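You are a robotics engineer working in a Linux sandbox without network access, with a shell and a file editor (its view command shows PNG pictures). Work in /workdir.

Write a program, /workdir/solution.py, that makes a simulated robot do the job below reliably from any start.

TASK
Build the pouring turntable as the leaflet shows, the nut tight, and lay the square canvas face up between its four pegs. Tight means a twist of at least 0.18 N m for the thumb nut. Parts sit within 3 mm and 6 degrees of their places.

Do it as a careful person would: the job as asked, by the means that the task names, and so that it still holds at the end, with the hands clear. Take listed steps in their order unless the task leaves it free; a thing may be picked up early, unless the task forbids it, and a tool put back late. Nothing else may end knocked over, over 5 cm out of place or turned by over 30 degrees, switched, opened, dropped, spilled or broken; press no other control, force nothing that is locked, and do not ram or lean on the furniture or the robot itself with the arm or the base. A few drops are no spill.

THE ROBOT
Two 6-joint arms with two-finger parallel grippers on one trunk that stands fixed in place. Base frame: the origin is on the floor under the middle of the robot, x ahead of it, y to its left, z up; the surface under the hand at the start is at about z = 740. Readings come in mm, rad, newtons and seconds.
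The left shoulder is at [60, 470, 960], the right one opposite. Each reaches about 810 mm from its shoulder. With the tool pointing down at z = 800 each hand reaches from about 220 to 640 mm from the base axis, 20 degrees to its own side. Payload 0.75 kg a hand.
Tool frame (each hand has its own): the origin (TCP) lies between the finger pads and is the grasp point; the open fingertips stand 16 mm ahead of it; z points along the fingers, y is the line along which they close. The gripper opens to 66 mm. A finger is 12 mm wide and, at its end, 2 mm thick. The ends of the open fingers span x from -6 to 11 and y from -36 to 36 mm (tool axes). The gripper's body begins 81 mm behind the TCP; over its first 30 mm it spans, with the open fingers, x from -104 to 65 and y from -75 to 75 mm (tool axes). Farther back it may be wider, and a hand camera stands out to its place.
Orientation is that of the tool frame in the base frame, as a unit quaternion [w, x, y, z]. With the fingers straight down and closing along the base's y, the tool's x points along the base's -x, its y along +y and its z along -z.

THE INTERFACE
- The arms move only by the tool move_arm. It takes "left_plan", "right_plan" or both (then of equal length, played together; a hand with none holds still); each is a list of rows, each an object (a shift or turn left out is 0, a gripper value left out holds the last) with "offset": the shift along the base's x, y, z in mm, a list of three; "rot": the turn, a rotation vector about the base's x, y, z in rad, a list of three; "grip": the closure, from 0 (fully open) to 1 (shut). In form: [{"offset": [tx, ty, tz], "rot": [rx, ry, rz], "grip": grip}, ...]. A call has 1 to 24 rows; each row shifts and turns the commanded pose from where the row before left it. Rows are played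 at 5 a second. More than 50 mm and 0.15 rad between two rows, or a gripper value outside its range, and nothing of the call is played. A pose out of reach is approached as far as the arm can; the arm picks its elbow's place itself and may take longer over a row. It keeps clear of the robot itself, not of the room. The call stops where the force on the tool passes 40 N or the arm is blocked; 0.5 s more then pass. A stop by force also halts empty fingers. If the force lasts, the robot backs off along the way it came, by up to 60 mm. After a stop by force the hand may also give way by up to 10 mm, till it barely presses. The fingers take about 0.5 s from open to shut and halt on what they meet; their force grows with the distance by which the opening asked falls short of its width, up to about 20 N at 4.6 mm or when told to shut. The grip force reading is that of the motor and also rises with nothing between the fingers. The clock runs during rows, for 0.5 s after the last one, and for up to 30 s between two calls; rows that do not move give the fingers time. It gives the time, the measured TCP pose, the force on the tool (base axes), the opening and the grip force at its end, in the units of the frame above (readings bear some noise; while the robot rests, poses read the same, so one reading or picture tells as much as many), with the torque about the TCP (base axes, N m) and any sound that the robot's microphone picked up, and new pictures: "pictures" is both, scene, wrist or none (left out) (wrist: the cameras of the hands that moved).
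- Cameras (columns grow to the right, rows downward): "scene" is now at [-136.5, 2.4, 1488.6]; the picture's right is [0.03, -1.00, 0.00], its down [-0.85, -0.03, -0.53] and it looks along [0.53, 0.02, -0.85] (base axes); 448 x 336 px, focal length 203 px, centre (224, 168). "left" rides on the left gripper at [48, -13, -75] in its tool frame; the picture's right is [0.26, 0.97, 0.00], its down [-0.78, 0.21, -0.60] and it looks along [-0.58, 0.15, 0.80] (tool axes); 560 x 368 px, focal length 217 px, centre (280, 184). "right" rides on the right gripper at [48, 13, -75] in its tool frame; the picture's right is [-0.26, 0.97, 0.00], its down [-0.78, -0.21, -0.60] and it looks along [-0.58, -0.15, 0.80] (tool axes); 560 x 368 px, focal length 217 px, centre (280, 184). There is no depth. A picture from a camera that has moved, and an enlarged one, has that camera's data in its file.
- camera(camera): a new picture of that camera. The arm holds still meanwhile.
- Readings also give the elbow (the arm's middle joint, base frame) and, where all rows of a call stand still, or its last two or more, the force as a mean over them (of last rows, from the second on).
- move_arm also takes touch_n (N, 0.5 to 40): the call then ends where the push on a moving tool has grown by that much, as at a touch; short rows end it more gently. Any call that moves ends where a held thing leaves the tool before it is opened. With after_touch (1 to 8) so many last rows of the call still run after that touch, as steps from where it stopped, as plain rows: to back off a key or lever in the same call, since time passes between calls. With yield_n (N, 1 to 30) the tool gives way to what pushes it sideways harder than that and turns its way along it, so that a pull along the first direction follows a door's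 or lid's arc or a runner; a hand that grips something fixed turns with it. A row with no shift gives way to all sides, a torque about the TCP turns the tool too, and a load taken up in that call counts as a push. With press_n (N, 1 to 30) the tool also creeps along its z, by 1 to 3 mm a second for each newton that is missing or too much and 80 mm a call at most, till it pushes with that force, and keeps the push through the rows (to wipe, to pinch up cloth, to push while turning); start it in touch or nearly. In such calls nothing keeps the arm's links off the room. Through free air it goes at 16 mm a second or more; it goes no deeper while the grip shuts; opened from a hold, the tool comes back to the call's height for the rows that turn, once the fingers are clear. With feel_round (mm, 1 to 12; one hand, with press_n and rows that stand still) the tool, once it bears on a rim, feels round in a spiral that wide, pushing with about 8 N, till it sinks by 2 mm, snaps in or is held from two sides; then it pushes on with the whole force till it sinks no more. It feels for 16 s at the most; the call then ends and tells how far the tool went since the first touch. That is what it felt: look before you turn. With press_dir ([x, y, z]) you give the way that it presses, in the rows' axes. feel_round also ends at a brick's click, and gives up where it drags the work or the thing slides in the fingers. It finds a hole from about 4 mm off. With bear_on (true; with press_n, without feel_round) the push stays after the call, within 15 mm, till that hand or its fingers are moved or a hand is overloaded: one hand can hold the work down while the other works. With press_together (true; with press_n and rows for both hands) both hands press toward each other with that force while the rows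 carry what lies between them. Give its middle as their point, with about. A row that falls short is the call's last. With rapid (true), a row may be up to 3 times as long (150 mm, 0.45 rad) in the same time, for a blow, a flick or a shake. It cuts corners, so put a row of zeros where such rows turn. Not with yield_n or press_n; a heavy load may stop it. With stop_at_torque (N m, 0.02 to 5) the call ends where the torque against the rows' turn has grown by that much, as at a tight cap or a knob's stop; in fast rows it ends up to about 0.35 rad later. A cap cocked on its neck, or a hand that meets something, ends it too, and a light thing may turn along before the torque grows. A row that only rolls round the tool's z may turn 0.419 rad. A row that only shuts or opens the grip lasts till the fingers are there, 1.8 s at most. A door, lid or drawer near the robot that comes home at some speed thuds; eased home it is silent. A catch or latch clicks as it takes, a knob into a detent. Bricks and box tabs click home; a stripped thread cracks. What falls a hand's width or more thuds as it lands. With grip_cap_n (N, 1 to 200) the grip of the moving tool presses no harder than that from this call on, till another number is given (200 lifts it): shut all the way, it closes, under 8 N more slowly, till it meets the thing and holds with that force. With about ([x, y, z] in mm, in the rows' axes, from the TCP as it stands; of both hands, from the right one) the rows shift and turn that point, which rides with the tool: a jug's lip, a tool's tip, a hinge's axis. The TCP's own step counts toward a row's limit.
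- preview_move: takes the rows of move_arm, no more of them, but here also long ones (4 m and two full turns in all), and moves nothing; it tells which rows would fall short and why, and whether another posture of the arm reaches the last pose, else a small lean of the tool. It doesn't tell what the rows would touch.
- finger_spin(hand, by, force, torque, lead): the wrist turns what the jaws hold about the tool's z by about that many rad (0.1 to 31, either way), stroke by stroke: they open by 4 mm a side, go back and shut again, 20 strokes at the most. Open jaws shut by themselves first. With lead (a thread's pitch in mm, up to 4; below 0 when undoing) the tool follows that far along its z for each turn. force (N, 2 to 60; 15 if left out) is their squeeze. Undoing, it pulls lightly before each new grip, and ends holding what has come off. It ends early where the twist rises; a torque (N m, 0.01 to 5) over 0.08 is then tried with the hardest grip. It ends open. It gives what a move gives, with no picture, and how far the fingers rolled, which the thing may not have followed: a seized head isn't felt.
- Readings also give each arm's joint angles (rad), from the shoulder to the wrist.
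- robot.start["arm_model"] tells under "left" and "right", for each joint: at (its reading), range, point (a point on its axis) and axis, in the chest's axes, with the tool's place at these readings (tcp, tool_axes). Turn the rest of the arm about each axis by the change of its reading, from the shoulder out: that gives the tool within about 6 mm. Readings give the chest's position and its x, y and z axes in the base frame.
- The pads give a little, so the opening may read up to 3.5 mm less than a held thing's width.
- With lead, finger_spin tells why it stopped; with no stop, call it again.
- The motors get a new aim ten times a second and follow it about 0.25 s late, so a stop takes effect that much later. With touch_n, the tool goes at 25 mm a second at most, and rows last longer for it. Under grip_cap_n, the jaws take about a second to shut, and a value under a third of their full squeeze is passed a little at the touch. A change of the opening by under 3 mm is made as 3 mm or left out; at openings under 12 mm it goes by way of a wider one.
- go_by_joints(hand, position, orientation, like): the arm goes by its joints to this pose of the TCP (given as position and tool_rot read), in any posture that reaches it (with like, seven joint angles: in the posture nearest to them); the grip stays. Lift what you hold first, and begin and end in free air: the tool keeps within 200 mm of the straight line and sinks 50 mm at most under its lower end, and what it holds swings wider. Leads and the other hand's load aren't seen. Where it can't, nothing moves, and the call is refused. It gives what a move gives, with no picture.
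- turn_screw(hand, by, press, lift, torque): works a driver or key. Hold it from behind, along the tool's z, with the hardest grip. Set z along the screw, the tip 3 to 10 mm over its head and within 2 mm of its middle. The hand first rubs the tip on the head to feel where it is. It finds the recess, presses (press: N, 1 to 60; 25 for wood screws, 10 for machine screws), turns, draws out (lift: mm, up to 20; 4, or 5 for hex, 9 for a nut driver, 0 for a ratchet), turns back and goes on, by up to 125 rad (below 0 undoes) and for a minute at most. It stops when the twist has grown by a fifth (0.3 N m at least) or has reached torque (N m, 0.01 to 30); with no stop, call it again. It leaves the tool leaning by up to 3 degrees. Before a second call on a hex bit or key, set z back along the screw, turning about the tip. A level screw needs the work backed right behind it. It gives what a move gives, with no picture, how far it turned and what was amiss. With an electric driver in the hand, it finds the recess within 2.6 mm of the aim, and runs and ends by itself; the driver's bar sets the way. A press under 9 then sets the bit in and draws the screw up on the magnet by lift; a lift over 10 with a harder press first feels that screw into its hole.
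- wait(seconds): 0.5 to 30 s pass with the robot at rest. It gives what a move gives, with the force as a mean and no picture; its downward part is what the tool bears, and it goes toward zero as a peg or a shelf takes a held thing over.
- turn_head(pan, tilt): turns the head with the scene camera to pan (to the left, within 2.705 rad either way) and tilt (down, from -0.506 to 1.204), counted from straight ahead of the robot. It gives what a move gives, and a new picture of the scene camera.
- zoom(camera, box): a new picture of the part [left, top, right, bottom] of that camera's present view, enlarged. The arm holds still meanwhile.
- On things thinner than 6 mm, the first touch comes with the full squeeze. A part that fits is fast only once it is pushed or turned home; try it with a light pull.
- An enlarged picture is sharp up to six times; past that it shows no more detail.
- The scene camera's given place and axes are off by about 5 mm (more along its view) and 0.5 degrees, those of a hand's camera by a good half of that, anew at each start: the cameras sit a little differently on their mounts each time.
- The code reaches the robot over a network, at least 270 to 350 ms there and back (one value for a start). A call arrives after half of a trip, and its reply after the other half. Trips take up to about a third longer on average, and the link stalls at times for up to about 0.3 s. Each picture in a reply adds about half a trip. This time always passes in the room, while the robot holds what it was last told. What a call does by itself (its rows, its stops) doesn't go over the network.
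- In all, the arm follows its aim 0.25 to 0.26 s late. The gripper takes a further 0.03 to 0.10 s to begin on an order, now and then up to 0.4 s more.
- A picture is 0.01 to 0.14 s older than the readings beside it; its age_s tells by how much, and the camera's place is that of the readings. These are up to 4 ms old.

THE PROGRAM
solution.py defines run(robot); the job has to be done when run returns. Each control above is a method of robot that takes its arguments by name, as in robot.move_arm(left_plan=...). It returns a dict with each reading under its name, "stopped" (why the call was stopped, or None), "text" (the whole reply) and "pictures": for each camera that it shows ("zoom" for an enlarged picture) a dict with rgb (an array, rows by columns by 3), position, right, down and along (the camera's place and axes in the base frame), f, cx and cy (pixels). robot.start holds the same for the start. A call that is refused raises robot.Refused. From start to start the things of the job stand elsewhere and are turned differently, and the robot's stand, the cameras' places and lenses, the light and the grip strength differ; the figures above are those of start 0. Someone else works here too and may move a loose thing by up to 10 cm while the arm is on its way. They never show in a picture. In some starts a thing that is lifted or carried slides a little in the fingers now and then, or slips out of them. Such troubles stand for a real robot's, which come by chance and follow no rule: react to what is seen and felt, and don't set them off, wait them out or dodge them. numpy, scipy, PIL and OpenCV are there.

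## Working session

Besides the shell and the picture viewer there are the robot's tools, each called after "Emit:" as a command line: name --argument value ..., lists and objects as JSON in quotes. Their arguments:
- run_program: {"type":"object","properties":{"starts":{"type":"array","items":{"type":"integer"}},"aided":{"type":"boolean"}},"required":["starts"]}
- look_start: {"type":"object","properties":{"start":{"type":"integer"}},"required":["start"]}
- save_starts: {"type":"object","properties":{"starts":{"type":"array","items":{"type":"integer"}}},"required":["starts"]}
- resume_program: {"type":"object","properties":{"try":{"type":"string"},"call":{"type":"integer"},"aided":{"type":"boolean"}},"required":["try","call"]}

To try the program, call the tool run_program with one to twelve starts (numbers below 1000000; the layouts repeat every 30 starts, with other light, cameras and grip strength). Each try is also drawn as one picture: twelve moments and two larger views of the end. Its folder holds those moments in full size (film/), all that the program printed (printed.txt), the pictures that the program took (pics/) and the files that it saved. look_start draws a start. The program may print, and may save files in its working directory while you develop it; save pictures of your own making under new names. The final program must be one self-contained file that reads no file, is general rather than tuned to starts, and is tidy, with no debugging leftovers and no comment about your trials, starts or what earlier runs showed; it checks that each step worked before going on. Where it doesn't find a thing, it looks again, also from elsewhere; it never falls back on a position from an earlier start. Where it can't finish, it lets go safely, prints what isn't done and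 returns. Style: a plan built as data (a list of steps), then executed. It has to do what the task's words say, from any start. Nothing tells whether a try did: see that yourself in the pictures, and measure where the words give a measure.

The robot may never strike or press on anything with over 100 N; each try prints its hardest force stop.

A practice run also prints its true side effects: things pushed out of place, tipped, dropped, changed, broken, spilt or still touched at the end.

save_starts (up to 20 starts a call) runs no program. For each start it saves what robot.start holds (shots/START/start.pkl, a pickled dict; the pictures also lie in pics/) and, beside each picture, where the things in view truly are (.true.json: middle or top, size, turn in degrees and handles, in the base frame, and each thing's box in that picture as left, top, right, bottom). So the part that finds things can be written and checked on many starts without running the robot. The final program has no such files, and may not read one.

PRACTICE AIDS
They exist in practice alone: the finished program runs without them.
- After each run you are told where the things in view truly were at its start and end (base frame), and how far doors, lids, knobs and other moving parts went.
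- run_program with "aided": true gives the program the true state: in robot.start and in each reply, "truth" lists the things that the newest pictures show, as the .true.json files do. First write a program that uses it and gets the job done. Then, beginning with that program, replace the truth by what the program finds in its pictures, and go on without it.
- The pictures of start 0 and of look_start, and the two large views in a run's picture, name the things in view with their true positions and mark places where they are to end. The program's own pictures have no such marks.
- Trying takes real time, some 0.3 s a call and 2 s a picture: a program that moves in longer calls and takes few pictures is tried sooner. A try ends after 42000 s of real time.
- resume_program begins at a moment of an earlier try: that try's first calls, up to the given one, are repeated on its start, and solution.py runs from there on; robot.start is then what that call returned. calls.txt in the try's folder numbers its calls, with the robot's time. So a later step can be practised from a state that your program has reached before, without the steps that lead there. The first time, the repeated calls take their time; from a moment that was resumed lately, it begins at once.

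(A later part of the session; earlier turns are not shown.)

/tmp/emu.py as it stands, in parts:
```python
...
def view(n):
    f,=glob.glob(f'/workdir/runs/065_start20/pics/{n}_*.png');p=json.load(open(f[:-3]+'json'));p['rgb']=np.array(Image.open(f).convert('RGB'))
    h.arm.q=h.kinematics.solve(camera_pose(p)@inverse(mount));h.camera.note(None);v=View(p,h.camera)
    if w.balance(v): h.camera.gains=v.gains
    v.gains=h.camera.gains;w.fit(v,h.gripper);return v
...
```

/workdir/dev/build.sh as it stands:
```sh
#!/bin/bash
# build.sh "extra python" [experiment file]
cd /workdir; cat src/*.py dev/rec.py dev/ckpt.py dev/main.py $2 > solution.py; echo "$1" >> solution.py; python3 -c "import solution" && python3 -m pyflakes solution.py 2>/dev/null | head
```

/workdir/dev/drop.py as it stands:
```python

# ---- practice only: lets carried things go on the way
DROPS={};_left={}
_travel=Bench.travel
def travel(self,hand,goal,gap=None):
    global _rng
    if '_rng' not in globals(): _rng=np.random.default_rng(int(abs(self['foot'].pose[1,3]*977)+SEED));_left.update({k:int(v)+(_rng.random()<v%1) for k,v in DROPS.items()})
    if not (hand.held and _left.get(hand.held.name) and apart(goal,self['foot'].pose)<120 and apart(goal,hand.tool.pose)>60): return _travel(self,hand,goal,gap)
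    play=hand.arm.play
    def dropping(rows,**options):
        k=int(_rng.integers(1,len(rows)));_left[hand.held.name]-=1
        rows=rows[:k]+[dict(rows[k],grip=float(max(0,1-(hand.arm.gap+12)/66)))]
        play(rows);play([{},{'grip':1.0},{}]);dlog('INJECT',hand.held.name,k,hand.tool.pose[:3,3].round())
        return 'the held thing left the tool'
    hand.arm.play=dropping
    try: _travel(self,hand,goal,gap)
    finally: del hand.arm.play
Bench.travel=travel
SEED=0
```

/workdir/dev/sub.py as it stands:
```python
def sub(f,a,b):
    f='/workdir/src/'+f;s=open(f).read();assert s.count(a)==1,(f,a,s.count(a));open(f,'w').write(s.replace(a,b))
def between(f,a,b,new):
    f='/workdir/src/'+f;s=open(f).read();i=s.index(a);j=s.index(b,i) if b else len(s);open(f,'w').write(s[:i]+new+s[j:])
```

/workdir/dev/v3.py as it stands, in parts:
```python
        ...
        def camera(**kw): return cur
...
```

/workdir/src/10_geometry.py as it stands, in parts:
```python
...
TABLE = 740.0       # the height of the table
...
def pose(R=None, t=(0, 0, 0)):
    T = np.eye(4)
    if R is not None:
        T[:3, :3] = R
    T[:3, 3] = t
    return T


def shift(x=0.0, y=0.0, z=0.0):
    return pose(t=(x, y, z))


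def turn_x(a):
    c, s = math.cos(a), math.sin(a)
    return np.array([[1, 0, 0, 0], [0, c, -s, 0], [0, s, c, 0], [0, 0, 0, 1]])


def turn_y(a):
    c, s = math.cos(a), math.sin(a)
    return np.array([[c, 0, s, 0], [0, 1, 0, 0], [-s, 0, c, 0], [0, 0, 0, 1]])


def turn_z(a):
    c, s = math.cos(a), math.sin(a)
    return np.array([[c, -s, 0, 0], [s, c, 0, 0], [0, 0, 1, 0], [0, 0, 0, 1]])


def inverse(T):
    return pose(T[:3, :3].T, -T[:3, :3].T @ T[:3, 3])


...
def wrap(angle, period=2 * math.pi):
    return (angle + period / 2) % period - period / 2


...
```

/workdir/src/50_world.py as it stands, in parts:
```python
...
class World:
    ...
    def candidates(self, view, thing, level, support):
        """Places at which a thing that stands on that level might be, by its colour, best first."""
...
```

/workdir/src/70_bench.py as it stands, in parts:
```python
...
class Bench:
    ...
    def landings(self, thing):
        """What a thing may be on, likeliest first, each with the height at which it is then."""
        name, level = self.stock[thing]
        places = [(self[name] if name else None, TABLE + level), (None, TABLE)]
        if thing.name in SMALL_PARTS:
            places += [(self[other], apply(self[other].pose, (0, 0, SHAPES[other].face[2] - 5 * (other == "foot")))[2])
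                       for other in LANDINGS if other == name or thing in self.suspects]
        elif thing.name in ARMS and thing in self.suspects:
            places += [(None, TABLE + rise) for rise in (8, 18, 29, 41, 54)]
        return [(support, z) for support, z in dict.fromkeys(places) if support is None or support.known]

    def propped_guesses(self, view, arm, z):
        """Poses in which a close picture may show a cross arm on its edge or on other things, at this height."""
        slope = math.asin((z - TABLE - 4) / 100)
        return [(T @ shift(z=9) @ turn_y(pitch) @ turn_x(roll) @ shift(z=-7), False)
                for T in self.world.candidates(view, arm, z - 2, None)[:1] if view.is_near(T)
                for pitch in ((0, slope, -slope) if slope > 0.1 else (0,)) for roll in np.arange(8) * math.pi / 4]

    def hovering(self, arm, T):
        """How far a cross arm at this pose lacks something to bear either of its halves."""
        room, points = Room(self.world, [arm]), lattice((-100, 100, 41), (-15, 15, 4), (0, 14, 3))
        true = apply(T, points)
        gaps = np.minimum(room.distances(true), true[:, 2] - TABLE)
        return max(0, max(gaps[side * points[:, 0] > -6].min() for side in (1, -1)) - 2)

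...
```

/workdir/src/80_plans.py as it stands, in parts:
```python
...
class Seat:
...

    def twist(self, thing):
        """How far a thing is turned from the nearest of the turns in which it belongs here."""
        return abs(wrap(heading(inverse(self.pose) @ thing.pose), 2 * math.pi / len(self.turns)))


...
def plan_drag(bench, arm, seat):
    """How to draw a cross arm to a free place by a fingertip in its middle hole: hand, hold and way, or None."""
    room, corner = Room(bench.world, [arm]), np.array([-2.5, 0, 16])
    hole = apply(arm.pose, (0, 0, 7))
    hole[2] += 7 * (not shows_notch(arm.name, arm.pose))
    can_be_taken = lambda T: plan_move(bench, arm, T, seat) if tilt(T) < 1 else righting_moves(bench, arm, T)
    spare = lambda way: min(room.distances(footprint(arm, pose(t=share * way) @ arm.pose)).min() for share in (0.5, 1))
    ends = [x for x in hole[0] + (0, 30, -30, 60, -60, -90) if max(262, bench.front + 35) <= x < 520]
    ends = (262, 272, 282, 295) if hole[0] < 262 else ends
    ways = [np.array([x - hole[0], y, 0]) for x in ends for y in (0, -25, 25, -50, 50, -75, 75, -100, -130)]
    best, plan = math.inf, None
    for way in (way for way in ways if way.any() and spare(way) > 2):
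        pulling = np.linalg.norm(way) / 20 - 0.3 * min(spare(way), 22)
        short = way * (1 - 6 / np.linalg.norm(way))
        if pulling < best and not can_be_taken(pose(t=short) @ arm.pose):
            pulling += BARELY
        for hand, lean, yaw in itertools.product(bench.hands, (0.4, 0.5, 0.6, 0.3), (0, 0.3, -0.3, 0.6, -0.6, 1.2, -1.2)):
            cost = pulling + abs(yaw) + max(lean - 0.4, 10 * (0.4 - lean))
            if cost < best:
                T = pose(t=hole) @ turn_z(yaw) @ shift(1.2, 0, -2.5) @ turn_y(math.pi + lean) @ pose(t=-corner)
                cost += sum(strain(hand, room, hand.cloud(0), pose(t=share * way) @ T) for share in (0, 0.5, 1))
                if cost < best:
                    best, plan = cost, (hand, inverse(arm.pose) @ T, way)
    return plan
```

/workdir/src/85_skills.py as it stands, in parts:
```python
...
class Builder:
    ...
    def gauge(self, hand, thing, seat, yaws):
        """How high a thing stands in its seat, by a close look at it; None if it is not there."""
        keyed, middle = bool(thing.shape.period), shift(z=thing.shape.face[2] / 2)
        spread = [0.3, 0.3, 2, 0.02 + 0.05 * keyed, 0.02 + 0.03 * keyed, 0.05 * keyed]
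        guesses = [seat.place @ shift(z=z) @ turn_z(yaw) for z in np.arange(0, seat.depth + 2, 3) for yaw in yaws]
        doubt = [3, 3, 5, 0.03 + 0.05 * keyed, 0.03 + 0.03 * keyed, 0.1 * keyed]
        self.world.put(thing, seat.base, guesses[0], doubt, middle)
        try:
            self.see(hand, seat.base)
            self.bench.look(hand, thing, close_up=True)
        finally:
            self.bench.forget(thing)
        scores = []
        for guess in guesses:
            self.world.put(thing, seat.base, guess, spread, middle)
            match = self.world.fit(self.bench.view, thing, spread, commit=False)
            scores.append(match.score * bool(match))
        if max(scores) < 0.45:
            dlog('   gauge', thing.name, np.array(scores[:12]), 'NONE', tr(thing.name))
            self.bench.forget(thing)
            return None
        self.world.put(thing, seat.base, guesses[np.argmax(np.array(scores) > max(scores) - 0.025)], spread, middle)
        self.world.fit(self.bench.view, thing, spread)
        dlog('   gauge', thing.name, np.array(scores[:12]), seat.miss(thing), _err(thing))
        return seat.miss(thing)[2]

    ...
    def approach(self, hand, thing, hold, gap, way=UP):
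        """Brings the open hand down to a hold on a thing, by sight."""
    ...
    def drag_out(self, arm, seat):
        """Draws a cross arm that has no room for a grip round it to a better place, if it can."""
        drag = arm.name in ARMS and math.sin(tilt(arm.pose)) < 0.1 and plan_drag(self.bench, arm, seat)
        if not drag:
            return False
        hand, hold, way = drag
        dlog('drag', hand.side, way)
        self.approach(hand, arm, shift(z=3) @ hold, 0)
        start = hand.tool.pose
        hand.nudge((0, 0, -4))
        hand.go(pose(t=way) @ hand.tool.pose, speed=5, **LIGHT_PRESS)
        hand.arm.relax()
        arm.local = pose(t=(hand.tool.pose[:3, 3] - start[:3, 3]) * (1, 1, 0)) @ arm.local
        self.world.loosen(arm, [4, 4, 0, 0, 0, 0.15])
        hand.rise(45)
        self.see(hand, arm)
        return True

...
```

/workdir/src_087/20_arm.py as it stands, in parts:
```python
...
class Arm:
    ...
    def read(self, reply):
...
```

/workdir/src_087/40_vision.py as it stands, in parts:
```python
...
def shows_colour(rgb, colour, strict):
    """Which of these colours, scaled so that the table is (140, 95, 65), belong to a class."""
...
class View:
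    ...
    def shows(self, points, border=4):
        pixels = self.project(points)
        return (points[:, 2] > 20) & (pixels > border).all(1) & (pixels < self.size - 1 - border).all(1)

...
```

```bash
cd /workdir && sed -n 95,240p src/30_shapes.py; cat dev/sub.py; cat dev/n5.py
```

```text
    """A thing in its own frame, whose origin lies in the middle of its underside."""
    edges: list
    solids: list
    colour: str = ""
    face: tuple = ()        # the face that shows the colour: half length, half width, height
    inner: float = 0.0      # within this radius that face shows something else
    period: float = 0.0     # the turn after which it looks the same; 0 for a round thing
    height: float = 0.0
    rests: tuple = ()       # the tilts at which it may lie when it has fallen
    reverse: str = ""       # the shape that it has the look of when it is upside down

    @property
    def radius(self):
        return math.hypot(*self.face[:2]) if self.period else self.face[0]

    @property
    def middle(self):
        """The height of the middle of the body that has the face."""
        return (self.face[2] + (0 if self.period else self.solids[0].low)) / 2

    def covers(self, x, y, grow=0.0):
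        """Which places lie on the face, widened by grow."""
        if self.period:
            return (np.abs(x) <= self.face[0] + grow) & (np.abs(y) <= self.face[1] + grow)
        return np.hypot(x, y) <= self.face[0] + grow


def slab(half_length, half_width, height, colour, period=math.pi):
    extent = (-half_length, half_length, -half_width, half_width)
    return Shape(rectangle(*extent, height), [box(*extent, 0, height)], colour,
                 (half_length, half_width, height), period=period, height=height)


def ring(radius, height, bore, colour, **more):
    return Shape([Circle(radius, height), Circle(bore, height)], [Cylinder(radius, 0, height)], colour,
                 (radius, radius, height), bore, height=height, **more)


HOLE_REACH = 82.0       # from the middle of a cross arm to its end holes
END_HOLES = [Circle(4.3, 14, x) for x in (-HOLE_REACH, HOLE_REACH)]
ARMS = ("blue arm", "pink arm")
ARM_RESTS = (0.07, 0.18, 0.32, math.pi)

SHAPES = {
    "foot": Shape([Circle(70, 10), Circle(70, 0), Circle(12, 24), Circle(12, 30), Cylinder(12, 24, 30),
                   Cylinder(5, 30, 60.5), Circle(5, 60.5), Circle(3.5, 62)],
                  [Cylinder(70, 0, 10), Cylinder(50, 10, 14.5), Cylinder(30, 14.5, 19.5), Cylinder(12, 19.5, 30),
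                   Cylinder(5, 30, 60.5), Cylinder(3.5, 60.5, 62)], "dark", (70, 70, 20), 14, height=62),
    "bearing": ring(17.5, 11, 5.3, "grey", rests=(0.5, 1.0)),
    "hub": Shape([Circle(24, 28), Circle(24, 0), Cylinder(24, 0, 28), Cylinder(4, 28, 50), Circle(3, 51)],
                 [Cylinder(24, 0, 28), Cylinder(4, 28, 50)], "dark", (24, 24, 28), 6, height=51,
                 rests=(1.57, 2.3)),
    "stud": Shape([Cylinder(4, 28, 50), Circle(3, 51)], [Cylinder(4, 28, 50), Cylinder(3, 50, 51)],
                  face=(5, 5, 51), height=51),
    "blue arm": Shape(rectangle(-100, -15.6, -15, 15, 14) + rectangle(15.6, 100, -15, 15, 14) + END_HOLES
                      + [Circle(4.5, 6.7)] + [Line((-100, y, 0), (100, y, 0)) for y in (-15, 15)]
                      + [Line((-15.6, y, 6.7), (15.6, y, 6.7)) for y in (-15, 15)],
                      [box(-100, -15.6, -15, 15, 0, 14), box(15.6, 100, -15, 15, 0, 14),
                       box(-16, 16, -15, 15, 0, 6.7)], "blue", (100, 15, 14), 6, math.pi, 14, ARM_RESTS, "pink arm"),
    "pink arm": Shape(rectangle(-100, 100, -15, 15, 14) + END_HOLES + [Circle(4.5, 14)],
                      [box(-100, 100, -15, 15, 0, 14)], "pink", (100, 15, 14), 6, math.pi, 14, ARM_RESTS, "blue arm"),
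    "washer": ring(12, 2, 4.3, "grey", rests=(0.55,)),
    "nut": ring(13.8, 11, 4.25, "brass", rests=(0.5, 1.0), reverse="nut"),
    "peg": Shape([Circle(14, 24), Circle(14, 12), Cylinder(14, 12, 24), Cylinder(6, 24, 34), Circle(6, 34),
                  Circle(6, 24), Circle(2, 38), Cylinder(4, 1, 12), Circle(3.5, 0)],
                 [Cylinder(14, 12, 24), Cylinder(6, 24, 34), Cylinder(4, 0, 12), Cylinder(2, 34, 38)],
                 "yellow", (14, 14, 24), height=38, rests=(0.45, 0.84, 1.57, 2.24)),
    "canvas": Shape(rectangle(-75, 75, -75, 75, 17) + rectangle(-75, 75, -75, 75, 0)
                    + [Line((x, y, 0), (x, y, 17)) for x in (-75, 75) for y in (-75, 75)],
                    [box(-75, 75, -75, 75, 0, 17)], "white", (75, 75, 17), 0, math.pi / 2, 17),
    "stand": slab(30, 65, 40, "wood"),
    "peg block": slab(105, 20, 16, "wood"),
    "washer board": slab(55, 28, 8, "wood"),
    "rib": slab(4, 21, 8, "wood"),
    "leaflet": Shape([Line((0, -210, 4), (0, 210, 4))] + [Line((0, y, 4), (143, y, 264)) for y in (-210, 210)],
                     [Convex([(-260, 0, 143, 143 * 4), (1, 0, 0, 195), (0, -1, 0, 210), (0, 1, 0, 210),
                              (0, 0, 1, 266)])], "grey", (30, 210, 4), period=2 * math.pi, height=266),
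    "spinning hand": Shape([], [Cylinder(35, 85, 145), Cylinder(62, 145, 180), Cylinder(82, 180, 198),
                                Cylinder(110, 198, 400)], face=(110, 110, 0), height=400),
    "deck": Shape([], [box(-400, 178, -700, 700, 0, 96)], face=(2000, 2000, 0)),
}


SHAPES["rolled arm"] = replace(SHAPES["blue arm"], edges=SHAPES["blue arm"].edges + [
    edge for x, z in ((-100, 0), (-15.6, 6.7), (15.6, 6.7), (100, 0))
    for edge in (Line((x, -15, 14), (x, -15, z)), Line((x, -15, z), (x, 15, z)), Line((x, 15, z), (x, 15, 14)))])


def gripper_shape(gap):
    """A gripper in the tool's frame, with the edges of its fingertips."""
    edges = []
    solids = [box(-33, 33, -75, 75, -115, -81), box(38, 63, -25, 25, -100, -86),
              box(-104, -45, -26, 26, -165, -98), box(-40, 40, -40, 40, -235, -115)]
    for s in (-1, 1):
        y = gap / 2
        inner, outer = np.array([-2.5, s * y, 16]), np.array([7.2, s * (y + 1.5), 16])
        edges += [Line(inner, (7.2, s * y, 16)),
                  Line(inner, inner + 25 * np.array([-0.34, s * 0.095, -1])),
                  Line(outer, outer + 25 * np.array([0.2, s * 0.435, -1]))]
        solids.append(Convex([(0, 0, 1, 16), (0, 0, -1, 80), (0, -s, 0, -y),
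                              (0, s, 0.435, y + 1.5 + 0.435 * 16),
                              (-1, 0, 0.34, 2.5 + 0.34 * 16), (1, 0, 0.2, 7.2 + 0.2 * 16)]))
        solids.append(box(0, 30, *sorted((s * (y + 10), s * (y + 45))), -81, -49))
    return Shape(edges, solids, face=(110, 110, 0), height=235)


def lattice(*ranges):
    """Points on the surface of a box that is given as (from, to, count) for each axis."""
    points = np.stack(np.meshgrid(*(np.linspace(*r) for r in ranges)), -1).reshape(-1, 3)
    return points[((points == points.min(0)) | (points == points.max(0))).any(1)]


def finger_points(gap):
    sections = []
    for back, s in itertools.product((0, 4, 9, 15, 22, 30, 39, 49, 60, 72, 85), (-1, 1)):
        wide = min(back, 64)
        sections.append(lattice((-2.7 - 0.34 * wide, 7.4 + 0.2 * wide + 8 * (back > 60), 4),
                                (s * gap / 2, s * (gap / 2 + 2 + 0.435 * wide), 2 if back < 20 else 3),
                                (16 - back, 16 - back, 1)))
    return np.vstack(sections)


def body_points(side):
    """The gripper's rail, its two cameras and the wrist, in the tool's frame."""
    y = -13 if side == "left" else 13
    return np.vstack([lattice((-33, 33, 5), (-75, 75, 11), (-115, -81, 3)),
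                      lattice((38, 63, 3), (y - 12, y + 12, 3), (-92, -66, 3)),
                      lattice((-104, -45, 5), (-26, 26, 4), (-165, -98, 4)),
                      lattice((-40, 40, 4), (-40, 40, 4), (-235, -115, 6))])


def shape_points(shape):
    """Points all over a thing's edges."""
    counts = [max(4, int(edge.length / 9)) for edge in shape.edges]
    points = np.vstack([edge.sample((np.arange(n) + 0.5) / n, (1e3, 0, 0))[0]
                        for edge, n in zip(shape.edges, counts)])
    top = points[points[:, 2] == shape.face[2]]
    return np.vstack([points, top * [1, 1, 0]]) if len(shape.solids) == 1 else points


def lying(shape, angle):
    """The pose of a thing that lies tipped by this angle, with its body over the origin."""
    rise = shape.face[0] * math.sin(angle) + (shape.face[2] - shape.middle) * abs(math.cos(angle))
    return shift(z=rise) @ turn_y(angle) @ shift(z=-shape.middle)


def sub(f,a,b):
    f='/workdir/src/'+f;s=open(f).read();assert s.count(a)==1,(f,a,s.count(a));open(f,'w').write(s.replace(a,b))
def between(f,a,b,new):
    f='/workdir/src/'+f;s=open(f).read();i=s.index(a);j=s.index(b,i) if b else len(s);open(f,'w').write(s[:i]+new+s[j:])
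import sys,pickle,time,glob
sys.path.insert(0,'/workdir');import solution as S
from solution import *
class R: start=None
B=S.ckpt_load(R,sys.argv[1]);b=B.bench
arm=b[sys.argv[2]];print(arm.pose.round(2));t=time.time()
m=plan_rescue(b,arm);print(time.time()-t,m and (m.cost,m.hand.side,m.hold[:3,3],(arm.pose@m.hold)[:3,2],m.way))
```

```bash
cd /workdir && cp -r src src_091 && python3 - <<'E'
exec(open('/workdir/dev/sub.py').read())
sub('80_plans.py',"best, plan = cost, (hand, inverse(arm.pose) @ T, way)","best, plan = cost, (hand, inverse(arm.pose) @ shift(z=3) @ T, way)")
sub('85_skills.py',"self.approach(hand, arm, shift(z=3) @ hold, 0)","self.approach(hand, arm, hold, 0)")
sub('85_skills.py',"""        guesses = [seat.place @ shift(z=z) @ turn_z(yaw) for z in np.arange(0, seat.depth + 2, 3) for yaw in yaws]
""","""        guesses = [seat.place @ shift(z=z) @ turn_z(yaw) for z in np.arange(0, seat.depth + 2, 3) for yaw in yaws
                   if z > seat.depth - 5 or seat.admits(yaw)]
""")
sub('80_plans.py',"""    def twist(self, thing):""","""    def admits(self, yaw):
        \"\"\"Whether a thing that is turned by this much can go in.\"\"\"
        return not self.base.shape.period or abs(wrap(yaw, 2 * math.pi / len(self.turns))) < 0.15

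    def twist(self, thing):""")
between('70_bench.py',"        slope = math.asin((z - TABLE - 4) / 100)","    def hovering","""        guesses = []
        for T in filter(view.is_near, self.world.candidates(view, arm, z - 2, self["foot"])[:1]):
            for roll in np.arange(8) * math.pi / 4:
                slope = math.asin((z + 7 - TABLE) / 100) - 0.07 * abs(math.cos(roll)) - 0.15 * abs(math.sin(roll))
                guesses += [(T @ shift(z=9) @ turn_y(pitch) @ turn_x(roll) @ shift(z=-7), False)
                            for pitch in ((0, slope, -slope) if slope > 0.07 else (0,))]
        return guesses

""")
sub('70_bench.py',"for rise in (8, 18, 29, 41, 54)]","for rise in (8, 18, 29, 41, 54, 66, 76, 86)]")
E
dev/build.sh "" ; ls runs/091_start0/disc_*.pkl | wc -l; timeout 550 python3 dev/disc.py 'runs/091_start0/disc_03[4-9]*.pkl' 'runs/091_start0/disc_04[0-3]*.pkl' 2>&1 | cut -c1-220
```

```text
80
091_start0/disc_0349_4 s 14s    pink arm None  (0, 0):0.12! | pink arm:[373, -47, 817] y-65 t46
091_start0/disc_0353_4 r 21s    pink arm None  (0, 0):0.30 (66, 0):0.26! (66, 1):0.29 (66,  | pink arm:[373, -47, 817] y-65 t46
091_start0/disc_0356_4 r 24s    pink arm None  (0, 0):0.23 (29, 0):0.25 (29, 1):0.31 (29, 2 | pink arm:[373, -47, 817] y-65 t46
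091_start0/disc_0360_4 l 0s    pink arm None   | pink arm:[373, -47, 817] y-65 t46
091_start0/disc_0364_4 r 23s    pink arm None  (0, 0):0.32 (8, 0):0.24 (8, 1):0.19 (8, 2):0 | pink arm:[373, -47, 817] y-65 t46
091_start0/disc_0368_4 l 0s    pink arm None   | pink arm:[373, -47, 817] y-65 t46
091_start0/disc_0370_4 l 0s    pink arm None   | pink arm:[373, -47, 817] y-65 t46
091_start0/disc_0372_4 l 0s    pink arm None   | pink arm:[373, -47, 817] y-65 t46
091_start0/disc_0374_4 l 4s    pink arm None  (86, 0):0.00 (86, 2):0.16! (86, 4):0.18! (86 | pink arm:[373, -47, 817] y-65 t46
091_start0/disc_0376_4 l 0s    pink arm None   | pink arm:[373, -47, 817] y-65 t46
091_start0/disc_0378_4 l 0s    pink arm None   | pink arm:[373, -47, 817] y-65 t46
091_start0/disc_0380_4 l 0s    pink arm None   | pink arm:[373, -47, 817] y-65 t46
091_start0/disc_0383_4 l 6s    pink arm None  (0, 0):0.30 | pink arm:[373, -47, 817] y-65 t46
091_start0/disc_0387_4 r 22s    pink arm None  (0, 0):0.04! (41, 1):0.29 (41, 2):0.19 (41,  | pink arm:[373, -47, 817] y-65 t46
091_start0/disc_0391_4 r 22s    pink arm None  (0, 0):0.25! (8, 0):0.14! (8, 1):0.12! (8, 4 | pink arm:[373, -47, 817] y-65 t46
091_start0/disc_0395_4 r 18s merit 0.41 tilt 128 D  pink arm [362.  -7. 827.] (-7.4,36.2,5.8) (0, 0):0.33! (41, | pink arm:[373, -47, 817] y-65 t46
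091_start0/disc_0401_4 l 0s    pink arm None   | pink arm:[373, -47, 817] y-65 t46
091_start0/disc_0405_4 r 0s    pink arm None   | pink arm:[373, -47, 817] y-65 t46
091_start0/disc_0407_4 r 0s    pink arm None   | pink arm:[373, -47, 817] y-65 t46
091_start0/disc_0409_4 r 7s    pink arm None  (86, 0):0.19! (86, 2):0.17! (86, 1):0.17! (8 | pink arm:[373, -47, 817] y-65 t46
091_start0/disc_0411_4 r 0s    pink arm None   | pink arm:[373, -47, 817] y-65 t46
091_start0/disc_0413_4 r 0s    pink arm None   | pink arm:[373, -47, 817] y-65 t46
091_start0/disc_0415_4 r 7s    pink arm None   | pink arm:[373, -47, 817] y-65 t46
091_start0/disc_0418_4 r 6s    pink arm None   | pink arm:[373, -47, 817] y-65 t46
091_start0/disc_0422_4 r 6s    pink arm None  (0, 0):0.19! | pink arm:[373, -47, 817] y-65 t46
091_start0/disc_0429_4 s 13s    pink arm None   | pink arm:[373, -47, 817] y-65 t46
091_start0/disc_0432_4 l 0s    pink arm None   | pink arm:[373, -47, 817] y-65 t46
091_start0/disc_0437_4 r 24s    pink arm None  (0, 0):0.29 (29, 0):0.28 (29, 1):0.30 (29, 2 | pink arm:[373, -47, 817] y-65 t46
```

```bash
cd /workdir && cat src/40_vision.py; grep -n "discover" -A22 dev/rec.py | head -60
```

```text
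# ---------------------------------------------------------------- pictures

def camera_pose(picture):
    u, _, v = np.linalg.svd(np.array([picture["right"], picture["down"], picture["along"]], float).T)
    return pose(u @ v, picture["position"])


METALS = ("grey", "brass")     # they mirror, so their colour may fail


def shows_colour(rgb, colour, strict):
    """Which of these colours, scaled so that the table is (140, 95, 65), belong to a class."""
    r, g, b = np.moveaxis(np.log(np.maximum(rgb, 2)), -1, 0)
    red, warm, light = r - g, g - b, np.log(np.maximum(rgb.mean(-1), 2) / 100)
    wide = 0.17 if strict else 0.23
    neutral, golden = (np.abs(red - 0.05) < wide) & (np.abs(warm) < wide), warm - red > 0.45
    bright = light - 2.5 * (red - 0.35)
    return {"dark": lambda: (neutral | (light < -1)) & (light < (-0.25 if strict else 0.5)),
            "grey": lambda: neutral & (light > (-0.3 if strict else -1.0)),
            "white": lambda: neutral & (light > (0.3 if strict else 0.0)),
            "blue": lambda: red + warm < -0.4,
            "pink": lambda: red - warm > 0.5,
            "yellow": lambda: golden & (warm > np.where(bright > 0, 0.95, 2.05)) if strict else golden,
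            "brass": lambda: golden & (bright < 0.1) if strict else warm - red > 0.2,
            "table": lambda: (np.abs(red - 0.39) < wide) & (np.abs(warm - 0.38) < wide) & (light > -0.35),
            "wood": lambda: (warm - red > (0.12 if strict else 0.06)) & (red > 0.1)}[colour]()


class View:
    """A picture together with the frame of the camera that took it."""

    def __init__(self, picture, camera):
        self.camera, self.rgb = camera, np.asarray(picture["rgb"], np.float32)
        self.focal, self.centre = picture["f"], np.array([picture["cx"], picture["cy"]]) - 0.5
        self.size = np.array(self.rgb.shape[1::-1])
        self.smooth = cv2.GaussianBlur(self.rgb, (0, 0), 0.8)
        self.cache, self.gains = {}, np.ones(3)

    def project(self, points):
        """Pixels of points that are given in the camera's frame."""
        return self.centre + self.focal * points[:, :2] / np.maximum(points[:, 2:], 1.0)

    def shows(self, points, border=4):
        pixels = self.project(points)
        return (points[:, 2] > 20) & (pixels > border).all(1) & (pixels < self.size - 1 - border).all(1)

    def is_near(self, T):
        return np.linalg.norm(T[:3, 3] - self.camera.pose[:3, 3]) < 215

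    def colours(self, points):
        """The colours at points of the base frame, which must be in the picture."""
        x, y = np.rint(self.project(apply(inverse(self.camera.pose), points))).astype(int).T
        return self.smooth[y, x] * self.gains

    def yellow_spots(self, near):
        """The middles of the yellow patches of a peg's size on the table round this pose."""
        x, y = np.mgrid[-150:150, -150:150] + near[:2, 3, None, None]
        points = np.c_[x.ravel(), y.ravel(), np.full(x.size, TABLE + 14)]
        yellow = self.shows(apply(inverse(self.camera.pose), points))
        yellow[yellow] = shows_colour(self.colours(points[yellow]), "yellow", True)
        _, _, stats, middles = cv2.connectedComponentsWithStats(yellow.reshape(x.shape).astype(np.uint8))
        return [middle[::-1] + (x[0, 0], y[0, 0]) for middle, area in zip(middles, stats[:, 4]) if 250 < area < 2500]

    def table_front(self):
        """How far ahead the table begins."""
        x, y = np.mgrid[190:320:2, -400:401:50]
        bare = shows_colour(self.colours(np.c_[x.ravel(), y.ravel(), np.full(x.size, TABLE)]), "table", False)
        return x[(bare.reshape(x.shape).mean(1) > 0.4).argmax(), 0]

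    def slopes(self, blur):
        if blur not in self.cache:
            image = cv2.GaussianBlur(self.rgb, (0, 0), blur) * blur / 8
            gx, gy = cv2.Sobel(image, -1, 1, 0), cv2.Sobel(image, -1, 0, 1)
            self.cache[blur] = np.dstack([(gx * gx).sum(2), (gx * gy).sum(2), (gy * gy).sum(2)])
        return self.cache[blur]

    def edge_support(self, pixels, normals, blur):
        """How well each set of pixels lies on edges that run across the normals."""
        x, y = np.moveaxis(np.clip(np.rint(pixels), 0, self.size - 1).astype(int), -1, 0)
        g = self.slopes(blur)[y, x]
        across = (g * np.c_[normals[:, 0] ** 2, 2 * normals.prod(1), normals[:, 1] ** 2]).sum(-1)
        along = g[..., 0] + g[..., 2] - across
        strength = np.maximum(np.sqrt(np.abs(across)) - np.sqrt(np.abs(along)), 0)
        return (strength / (strength + 6)).mean(-1)

    def nearest_edges(self, pixels, normals, spread):
        """The distance along each normal to the likeliest edge, and its weight."""
        steps = np.arange(-int(3 * spread + 3), int(3 * spread + 3) + 0.1, 0.5)
        tangents = np.c_[normals[:, 1], -normals[:, 0]]
        profile = 0
        for aside in (-1.5, 0, 1.5):
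            at = ((pixels + aside * tangents)[:, None] + steps[:, None] * normals[:, None]).astype(np.float32)
            profile = profile + cv2.remap(self.smooth, at[..., 0], at[..., 1], cv2.INTER_LINEAR,
                                          borderMode=cv2.BORDER_REPLICATE) / 3
        slope = np.linalg.norm(profile[:, 2:] - profile[:, :-2], axis=2)
        a, b, c = slope[:, :-2], slope[:, 1:-1], slope[:, 2:]
        peak = (b >= a) & (b > c) & (b > 2)
        distance = steps[2:-2] + 0.25 * (a - c) / np.minimum(a - 2 * b + c, -1e-6) * peak
        weight = peak * b / (b + 6) * np.exp(-0.5 * (distance / spread) ** 2)
        best = np.arange(len(pixels)), weight.argmax(1)
        return distance[best], weight[best]


36:_discover=Bench.discover
37:def discover(self,views,thing,*a):
38:    _discover(self,views,thing,*a)
39:    dlog('  discover',thing.name,thing.pose[:3,3].round() if thing.known else None,_err(thing) if thing.known else '')
40:Bench.discover=discover
41-OVERLAY=True
42-def overlay(w,view,file):
43-    im=view.rgb.astype(np.uint8).copy()
44-    for t in w.things:
45-        if not t.known or not t.shape.edges: continue
46-        P,T,seen=w.outline(view,t)
47-        if len(P)<2: continue
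48-        u,n,_,_=w.linearise(view,inverse(view.camera.pose)@t.pose,P,T);d,ww=view.nearest_edges(u,n,1.2)
49-        for a,b in zip(u,ww): cv2.circle(im,(int(round(a[0])),int(round(a[1]))),0,(0,255,0) if b>.25 else (255,0,0),-1)
50-    cv2.imwrite(file,im[...,::-1],[cv2.IMWRITE_JPEG_QUALITY,95,cv2.IMWRITE_JPEG_SAMPLING_FACTOR,cv2.IMWRITE_JPEG_SAMPLING_FACTOR_444])
51-def tr(*names):
52-    t=REC.truth
53-    if isinstance(t,dict): t=t.get('things',[])
54-    return ' '.join(f"{NAMES.get(x['name'])}:{[round(c) for c in x['centre']]} y{x['yaw']:.0f} t{x.get('tilt',0)}" for x in t if NAMES.get(x['name']) in names)
55-HYPO=[]
56:_discover2=Bench.discover
57:def discover2(self,views,thing,*a):
58:    HYPO.clear();_discover2(self,views,thing,*a)
59-    if thing.shape.rests:
60-        groups={}
61-        for n,m,g,l,z,T in HYPO:
62-            if T is not None:
63-                k=(round(z-TABLE),0 if l else round(tilt(T)/0.75))
64-                if m>groups.get(k,(0,))[0]: groups[k]=(m,g,T)
65-        LOG[-1]+=' '+' '.join(f'{k}:{m:.2f}{"" if g else "!"}' for k,(m,g,T) in groups.items())
66:Bench.discover=discover2
```

```bash
cd /workdir && python3 - <<'E'
exec(open('/workdir/dev/sub.py').read())
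sub('40_vision.py',"""    def table_front(self):""","""    def patch_ends(self, colour):
        \"\"\"The rays, in the base frame, to both ends of the largest patch of a colour; none if it is small.\"\"\"
        patches = cv2.morphologyEx(shows_colour(self.smooth * self.gains, colour, True).astype(np.uint8),
                                   cv2.MORPH_OPEN, np.ones((5, 5)))
        _, labels, stats, _ = cv2.connectedComponentsWithStats(patches)
        pixels = np.argwhere(labels == 1 + np.r_[stats[1:, 4], 0].argmax())[:, ::-1]
        if len(pixels) < 0.02 * self.focal ** 2:
            return []
        along = pixels @ np.linalg.eigh(np.cov(pixels.T))[1][:, 1]
        ends = [pixels[np.abs(along - end) < 0.06 * np.ptp(along)].mean(0) for end in (along.min(), along.max())]
        return [self.camera.pose[:3, :3] @ np.r_[(end - self.centre) / self.focal, 1] for end in ends]

    def table_front(self):""")
between('70_bench.py',"        guesses = []\n        for T in filter(view.is_near","    def hovering","""        slope = math.asin((z - TABLE - 4) / 100)
        axes = [T @ shift(z=9) @ turn_y(pitch) for T in self.world.candidates(view, arm, z - 2, None)[:1]
                for pitch in ((0, slope, -slope) if slope > 0.1 else (0,)) if z < TABLE + 60]
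        return [(T @ turn_x(roll) @ shift(z=-7), False) for T in filter(view.is_near, axes + self.spans(view, arm, z + 7))
                for roll in np.arange(8) * math.pi / 4]

    def spans(self, view, arm, z):
        \"\"\"How a cross arm's middle line may lie at this height, at any slope, between the ends that a picture shows.\"\"\"
        rays, eye, options = view.patch_ends(arm.shape.colour), view.camera.pose[:3, 3], []
        for rise in np.linspace(-1, 1, 21) * (z - TABLE - 4) if rays else ():
            a, b = (eye + ray * (z + side * rise - eye[2]) / ray[2] for ray, side in zip(rays, (-1, 1)))
            (x, y, _), length = b - a, np.linalg.norm(b - a)
            T = pose(t=(a + b) / 2) @ turn_z(math.atan2(y, x)) @ turn_y(-math.asin(2 * rise / length))
            if abs(length - 198) < 14:
                options.append((abs(length - 198) + self.hovering(arm, T @ shift(z=-7)), T))
        return [T for misfit, T in sorted(options, key=lambda option: option[0])[:2] if misfit < 18]

""")
E
dev/build.sh "" ; W=150 timeout 570 python3 dev/disc.py 'runs/091_start0/disc_035[36]*.pkl' 'runs/091_start0/disc_03[69][14]*.pkl' 'runs/091_start0/disc_0422*.pkl' 'runs/091_start0/disc_043*.pkl' 'runs/091_start13/disc_03[6-9]*.pkl' 2>&1 | cut -c1-280
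```

```text
091_start0/disc_0353_4 r 19s merit 0.54 tilt 44 D  pink arm [372. -41. 812.] (0.7,1.3,0.0) (0, 0):0.30 (66, 1):0.54 (66, 2):0.42 (66, 3):0.44 (76, 0):0.35 (76, 1):0.32 (76, 2):0.40 (76, 4):0.40 (76, 3 | pink arm:[373, -47, 817] y-65 t46
091_start0/disc_0356_4 r 24s merit 0.47 tilt 54 D  pink arm [365. -61. 786.] (-10.4,-9.3,-25.8) (0, 0):0.23 (8, 0):0.25 (8, 1):0.29 (8, 3):0.16! (8, 4):0.30 (18, 0):0.24 (18, 1):0.28 (18, 2):0.18! (18 | pink arm:[373, -47, 817] y-65 t46
091_start0/disc_0364_4 r 13s merit 0.55 tilt 43 D  pink arm [373. -39. 811.] (1.6,3.5,-1.1) (0, 0):0.32 (66, 1):0.55 (66, 2):0.33 (66, 3):0.40 | pink arm:[373, -47, 817] y-65 t46
091_start0/disc_0391_4 r 15s merit 0.46 tilt 56 D  pink arm [388. -31. 800.] (20.8,14.6,-13.3) (0, 0):0.25! (18, 0):0.07! (18, 1):0.07! (18, 2):0.03! (18, 3):0.05! (18, 4):0.03! (29, 0):0.08! (29, 1): | pink arm:[373, -47, 817] y-65 t46
091_start0/disc_0422_4 r 9s merit 0.51 tilt 61 D  pink arm [378. -43. 812.] (1.3,-1.2,-1.5) (0, 0):0.19! (76, 1):0.51 (76, 2):0.28! (76, 3):0.37 (86, 0):0.27! (86, 1):0.42 (86, 2):0.21! (86, 3):0.32  | pink arm:[373, -47, 817] y-65 t46
091_start0/disc_0432_4 l 0s    pink arm None   | pink arm:[373, -47, 817] y-65 t46
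091_start0/disc_0437_4 r 23s merit 0.5 tilt 127 D  pink arm [354. -58. 811.] (-15.8,-6.3,-9.4) (0, 0):0.29 (18, 0):0.26 (18, 1):0.22! (18, 2):0.20! (18, 3):0.16! (18, 4):0.30 (29, 0):0.16 (29, 1):0.27 | pink arm:[373, -47, 817] y-65 t46
091_start13/disc_0375_4 s 8s    pink arm None   | pink arm:[280, 37, 817] y138 t46
091_start13/disc_0379_4 l 17s merit 0.66 tilt 45   pink arm [274.  38. 811.] (-2.5,-1.9,-1.0) (0, 0):0.11! (41, 0):0.22 (41, 2):0.36 (41, 3):0.19! (41, 4):0.20 (41, 1):0.21! (54, 0):0.24 (54, 1):0.25  | pink arm:[280, 37, 817] y138 t46
091_start13/disc_0385_4 r 15s merit 0.46 tilt 51 D  pink arm [266.  53. 832.] (-7.7,18.0,17.4) (0, 0):0.37 (86, 1):0.45 (86, 2):0.46 (86, 3):0.53 (86, 4):0.04 | pink arm:[280, 37, 817] y138 t46
091_start13/disc_0389_4 l 0s    pink arm None   | pink arm:[280, 37, 817] y138 t46
091_start13/disc_0391_4 l 7s    pink arm None  (0, 0):0.30 | pink arm:[280, 37, 817] y138 t46
091_start13/disc_0394_4 l 5s    pink arm None  (0, 0):0.09! (76, 2):0.32! (76, 3):0.08! | pink arm:[280, 37, 817] y138 t46
091_start13/disc_0397_4 l 22s merit 0.43 tilt 48 D  pink arm [275.  33. 804.] (-7.8,-8.4,-8.7) (0, 0):0.25 (8, 0):0.20 (8, 1):0.27 (8, 2):0.16 (8, 3):0.26 (8, 4):0.15! (18, 0):0.18! (18, 1):0.27 (18, 2 | pink arm:[280, 37, 817] y138 t46
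```

```bash
cd /workdir && ls runs/091_start0/state_* runs/091_start13/state_* runs/091_start2/state_* runs/091_start8/state_* | sed 's/runs.091_//' | tr '\n' ' '; cat dev/main.py; grep -v slid runs/091_start6/log.txt | grep "INJECT\|TROUBLE\|^==\|gauge\|miss" | cut -c1-200 | sed -n '8,60p'
```

```text
start0/state_0_0.pkl start0/state_103_3.pkl start0/state_129_4.pkl start0/state_153_4.pkl start0/state_181_4.pkl start0/state_208_4.pkl start0/state_24_1.pkl start0/state_254_5.pkl start0/state_294_5.pkl start0/state_319_5.pkl start0/state_419_5.pkl start0/state_501_5.pkl start0/state_555_5.pkl start0/state_57_2.pkl start13/state_0_0.pkl start13/state_102_3.pkl start13/state_132_4.pkl start13/state_163_4.pkl start13/state_185_4.pkl start13/state_231_4.pkl start13/state_24_1.pkl start13/state_276_5.pkl start13/state_317_5.pkl start13/state_342_5.pkl start13/state_441_5.pkl start13/state_490_5.pkl start13/state_546_5.pkl start13/state_599_5.pkl start13/state_64_2.pkl start2/state_0_0.pkl start2/state_136_3.pkl start2/state_162_4.pkl start2/state_188_4.pkl start2/state_219_4.pkl start2/state_235_4.pkl start2/state_24_1.pkl start2/state_264_4.pkl start2/state_305_5.pkl start2/state_330_5.pkl start2/state_358_5.pkl start2/state_457_5.pkl start2/state_481_5.pkl start2/state_501_5.pkl start2/state_522_5.pkl start2/state_542_5.pkl start2/state_563_5.pkl start2/state_583_5.pkl start2/state_603_5.pkl start2/state_622_5.pkl start2/state_64_2.pkl start2/state_93_2.pkl start8/state_0_0.pkl start8/state_126_4.pkl start8/state_146_4.pkl start8/state_164_4.pkl start8/state_183_4.pkl start8/state_202_4.pkl start8/state_220_4.pkl start8/state_238_4.pkl start8/state_24_1.pkl start8/state_256_4.pkl start8/state_273_4.pkl start8/state_288_4.pkl start8/state_305_4.pkl start8/state_59_2.pkl start8/state_99_3.pkl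 start8/state_99_4.pkl _run=run
RESUME=None;EXPERIMENT=None;UPTO=99
def run(robot):
    import traceback,glob
    global CALL0
    robot=Rec(robot);t0=_time.process_time()
    try:
        first=0
        if RESUME:
            file,=glob.glob('/workdir/runs/%s/state_%d_%s.pkl'%(RESUME+('*',))[:3]);first=int(file[:-4].split('_')[-1]);CALL0=RESUME[1]
            loaded=ckpt_load(robot,file);Builder.__init__=lambda s,r:s.__dict__.update(loaded.__dict__)
        PLAN[:]=PLAN[first:UPTO]
        EXPERIMENT(Builder(robot)) if EXPERIMENT else _run(robot)
    except Exception as e:
        dlog(traceback.format_exc());print('CRASH',repr(e))
    finally: print('cpu %.0f'%(_time.process_time()-t0));robot.save()
== put the blue arm on the stud blue arm
INJECT blue arm 8 [ 305. -162.  894.]
!! TROUBLE the right hand was stopped: the held thing left the tool
== recover
== put the blue arm on the stud blue arm
INJECT blue arm 2 [ 268. -175.  881.]
!! TROUBLE the right hand was stopped: the held thing left the tool
== recover
== put the blue arm on the stud blue arm
INJECT blue arm 2 [ 275. -168.  885.]
!! TROUBLE the right hand was stopped: the held thing left the tool
== recover
== put the blue arm on the stud blue arm
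   miss [0.59 0.62 0.65]
   gauge blue arm [0.82 0.82 0.82 0.82 0.55 0.5  0.45 0.44 0.41] [-0.2  -0.18 -0.55] (-5.3,2.9,-0.4)
== put the pink arm across it pink arm
INJECT pink arm 1 [ 280. -166.  850.]
!! TROUBLE the right hand was stopped: the held thing left the tool
== recover
== put the pink arm across it pink arm
INJECT pink arm 6 [ 293. -142.  884.]
!! TROUBLE the right hand was stopped: the held thing left the tool
== recover
== put the pink arm across it pink arm
INJECT pink arm 14 [366. -23. 878.]
!! TROUBLE the right hand was stopped: the held thing left the tool
== recover
== put the pink arm across it pink arm
   miss [ 0.21 -0.07  0.6 ]
   gauge pink arm [0.79 0.79 0.79 0.79 0.47 0.44] [-0.11 -0.56 -0.09] (-5.2,2.5,-0.1)
```

```bash
cd /workdir && grep -h INJECT runs/091_start*/log.txt | awk '{print $NF}' | tr -d ']' | sort -n | tr '\n' ' '; dev/build.sh "RESUME=('091_start0',419);UPTO=6;DUMP=('pink arm',)"
```

```text
847. 847. 847. 848. 849. 849. 850. 850. 850. 851. 852. 855. 855. 855. 858. 864. 873. 876. 877. 877. 877. 878. 878. 878. 878. 879. 880. 880. 880. 881. 881. 881. 882. 882. 882. 883. 883. 883. 883. 883. 883. 884. 884. 884. 884. 884. 884. 885. 885. 886. 886. 887. 888. 889. 890. 891. 891. 891. 891. 892. 893. 894. 894. 902. 906. 916. 959. 
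```

Emit:
resume_program --try "091_start0" --call 419 --aided true

```text
start 0: the program ran to its end; ended at 975 s after 46 calls; force stops 0; side effects: none; picture: runs/092_start0/film.png
truly, at the start (base frame, mm): spindle foot middle [435.0, 88.0, 771.0], turned 36.0 degrees; thrust bearing middle [267.0, 98.0, 745.0], turned -167.0 degrees; turntable hub middle [245.0, 301.0, 765.0], turned -17.0 degrees; blue cross arm middle [273.0, -108.0, 747.0], turned 87.0 degrees; steel washer middle [459.0, -136.0, 757.0], turned -75.0 degrees; canvas peg middle [363.0, -133.0, 763.0], turned -101.0 degrees; canvas peg middle [353.0, -187.0, 763.0], turned -101.0 degrees; canvas peg middle [343.0, -241.0, 763.0], turned -101.0 degrees; canvas peg middle [333.0, -295.0, 763.0], turned -101.0 degrees; square blank canvas middle [424.0, 327.0, 788.0], turned -82.0 degrees; thumb nut middle [474.0, -189.0, 753.0], turned -75.0 degrees; peg block middle [348.0, -214.0, 748.0], turned -101.0 degrees; washer board middle [467.0, -165.0, 748.0], turned -75.0 degrees; canvas stand block middle [424.0, 327.0, 760.0], turned -82.0 degrees
truly, at the end (base frame, mm): spindle foot middle [370.0, -17.0, 771.0], turned 32.0 degrees; thrust bearing middle [371.0, -17.0, 775.0], turned -157.0 degrees; turntable hub middle [370.0, -17.0, 806.0], turned -143.0 degrees; blue cross arm middle [370.0, -18.0, 816.0], turned 26.0 degrees; pink cross arm middle [370.0, -18.0, 816.0], turned 116.0 degrees; canvas peg middle [361.0, -133.0, 763.0], turned -100.0 degrees; canvas peg middle [351.0, -187.0, 763.0], turned -100.0 degrees; canvas peg middle [342.0, -241.0, 763.0], turned -100.0 degrees; canvas peg middle [333.0, -295.0, 763.0], turned -100.0 degrees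; square blank canvas middle [424.0, 327.0, 788.0], turned -82.0 degrees; thumb nut middle [474.0, -189.0, 753.0], turned -75.0 degrees; washer board middle [467.0, -165.0, 748.0], turned -75.0 degrees; peg block middle [347.0, -214.0, 748.0], turned -100.0 degrees; canvas stand block middle [424.0, 327.0, 760.0], turned -82.0 degrees; leaflet middle [706.0, 123.0, 873.0], turned -102.0 degrees
The turntable is built and the canvas lies on it.
cpu 32
```

```bash
cd /workdir && grep -v slid runs/092_start0/log.txt | cut -c1-220 | head -30;  dev/build.sh "RESUME=('091_start2',457);UPTO=6;DUMP=('pink arm',)"
```

```text
== put the pink arm across it pink arm
#2 pic1 right: pink arm! 0.08/0.4, *foot! 0.31/0.9(1.0,0.1,0.3), *blue arm 0.64/0.9(1.0,0.1,-0.0)
#3 pic2 right: foot 0.43/1.1(1.0,-0.0,0.3), hub! 0.31/0.4, stud! 0.00/0.0, *pink arm! 0.06/0.8(-0.7,29.4,0.6)
   gauge pink arm [0. 0. 0. 0. 0. 0. 0. 0. 0. 0. 0. 0.] NONE pink arm:[373, -47, 817] y-65 t46
  merit 0.53 tilt 61
  discover pink arm [378. -42. 812.] (1.5,-0.6,-1.8) (0, 0):0.20! (76, 1):0.53 (76, 2):0.29 (76, 3):0.35 (86, 0):0.28! (86, 1):0.44 (86, 2):0.23! (86, 3):0.34 (86, 4):0.20!
#5 pic3 right: foot 0.39/1.0(0.8,-0.1,0.3), hub! 0.09/0.2
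  merit 0.55 tilt 44
  discover pink arm [373. -41. 812.] (1.4,0.7,0.2) (0, 0):0.31 (66, 1):0.55 (66, 2):0.42 (66, 3):0.38 (76, 0):0.31 (76, 1):0.25! (76, 2):0.39 (76, 3):0.18! (76, 4):0.24 (86, 0):0.32 (86, 1):0.25! (86, 2):0.40 (86, 3):0.1
move pink arm right 0.75 lean 0.3
#10 pic5 right: foot 0.63/0.6(1.6,-0.4,0.3), *pink arm 0.66/2.9(1.8,-0.2,0.1)
#14 pic6 right: foot 0.63/0.4(2.2,-0.7,0.3), *pink arm 0.68/1.9(2.2,-0.4,-0.0)
   left [-0.32 -0.44  3.01]
#24 pic7 right: *foot 0.73/0.5(2.3,-0.5,0.3), *blue arm 0.76/1.8(2.0,-0.5,0.1), *pink arm 0.71/1.7(1.9,-0.7,0.5)
#26 pic8 right: *foot 0.71/0.7(2.3,-0.4,0.3), *blue arm 0.81/2.5(1.9,-0.4,0.1), *pink arm 0.71/0.7(2.3,-0.4,0.4)
   lower 3 | 16.4 e2.4 F2 | 12.9 e0.8 F1 | 11.1 e0.2 F2 | 7.7 e0.1 F3 | 2.1 e0.2 F3 | 0.7 e0.3 F4
#41 pic9 right: *foot 0.57/0.9(2.3,-0.4,0.3), *blue arm 0.78/1.5(1.8,-0.2,0.1), *pink arm 0.73/0.3(2.0,-0.6,0.0)
   miss [-0.38 -0.05  0.92]
#45 pic10 right: *foot 0.59/1.2(2.4,-0.4,0.3), *blue arm 0.78/2.0(1.8,-0.2,0.1)
#46 pic11 right: foot 0.62/0.5(2.4,-0.4,0.3), *pink arm 0.77/0.5(2.3,-0.2,0.2)
   gauge pink arm [0.77 0.77 0.74 0.74 0.58 0.42] [-0.25 -0.21 -0.04] (2.1,-0.1,0.1)
```

Emit:
resume_program --try "091_start2" --call 457 --aided true

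```text
start 2: the program ran to its end; ended at 1036 s after 84 calls; force stops 0; side effects: none; picture: runs/093_start2/film.png
truly, at the start (base frame, mm): spindle foot middle [515.0, 95.0, 771.0], turned -102.0 degrees; thrust bearing middle [390.0, 299.0, 745.0], turned 8.0 degrees; turntable hub middle [310.0, 244.0, 765.0], turned -131.0 degrees; blue cross arm middle [369.0, -142.0, 747.0], turned -90.0 degrees; pink cross arm middle [296.0, -191.0, 747.0], turned -92.0 degrees; steel washer middle [610.0, -69.0, 757.0], turned -101.0 degrees; canvas peg middle [456.0, -74.0, 763.0], turned -96.0 degrees; canvas peg middle [450.0, -129.0, 763.0], turned -96.0 degrees; canvas peg middle [444.0, -183.0, 763.0], turned -96.0 degrees; canvas peg middle [456.0, -376.0, 759.0], turned -152.0 degrees; square blank canvas middle [520.0, 285.0, 788.0], turned -96.0 degrees; thumb nut middle [599.0, -123.0, 753.0], turned -101.0 degrees; peg block middle [447.0, -156.0, 748.0], turned -96.0 degrees; canvas stand block middle [520.0, 285.0, 760.0], turned -96.0 degrees; washer board middle [604.0, -98.0, 748.0], turned -101.0 degrees
truly, at the end (base frame, mm): spindle foot middle [327.0, 48.0, 771.0], turned -94.0 degrees; turntable hub middle [326.0, 48.0, 806.0], turned -144.0 degrees; blue cross arm middle [326.0, 47.0, 816.0], turned 129.0 degrees; pink cross arm middle [327.0, 47.0, 816.0], turned 39.0 degrees; canvas peg middle [456.0, -74.0, 763.0], turned -96.0 degrees; canvas peg middle [450.0, -129.0, 763.0], turned -96.0 degrees; canvas peg middle [445.0, -183.0, 763.0], turned -96.0 degrees; square blank canvas middle [520.0, 285.0, 788.0], turned -96.0 degrees; peg block middle [447.0, -156.0, 748.0], turned -96.0 degrees; canvas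 stand block middle [520.0, 285.0, 760.0], turned -96.0 degrees; washer board middle [604.0, -98.0, 748.0], turned -101.0 degrees; leaflet middle [765.0, -39.0, 873.0], turned -93.0 degrees
The turntable is built and the canvas lies on it.
cpu 14
```

```bash
cd /workdir && dev/build.sh "UPTO=8;SEED=5;DUMP=('hub','bearing','washer','nut','blue arm','pink arm');DROPS={'hub':1,'bearing':1,'washer':1,'nut':1,'blue arm':0.5,'pink arm':1}" dev/drop.py; cat dev/sum.sh
```

```text
#!/bin/bash
# sum.sh run : steps with troubles
for d in /workdir/runs/$1_start*; do echo "## $(basename $d): strokes $(grep -c '   stroke' $d/log.txt), press downs $(grep -c '^press down' $d/log.txt), felt $(grep -c '   felt' $d/log.txt)"
awk '/^== / && !/recover/{s=substr($0,4,40)} /^#[0-9]+/{c=$1} /TROUBLE|Error/{print "  " c " [" s "] " $0} /STOPPED/ && !/sank|twist|torque/{print "  " substr($0,1,110)} /^(relay|drag|shove)/{print "  " c " " $0}' $d/log.txt | cut -c1-190 | uniq | head -${2:-14}; done
```

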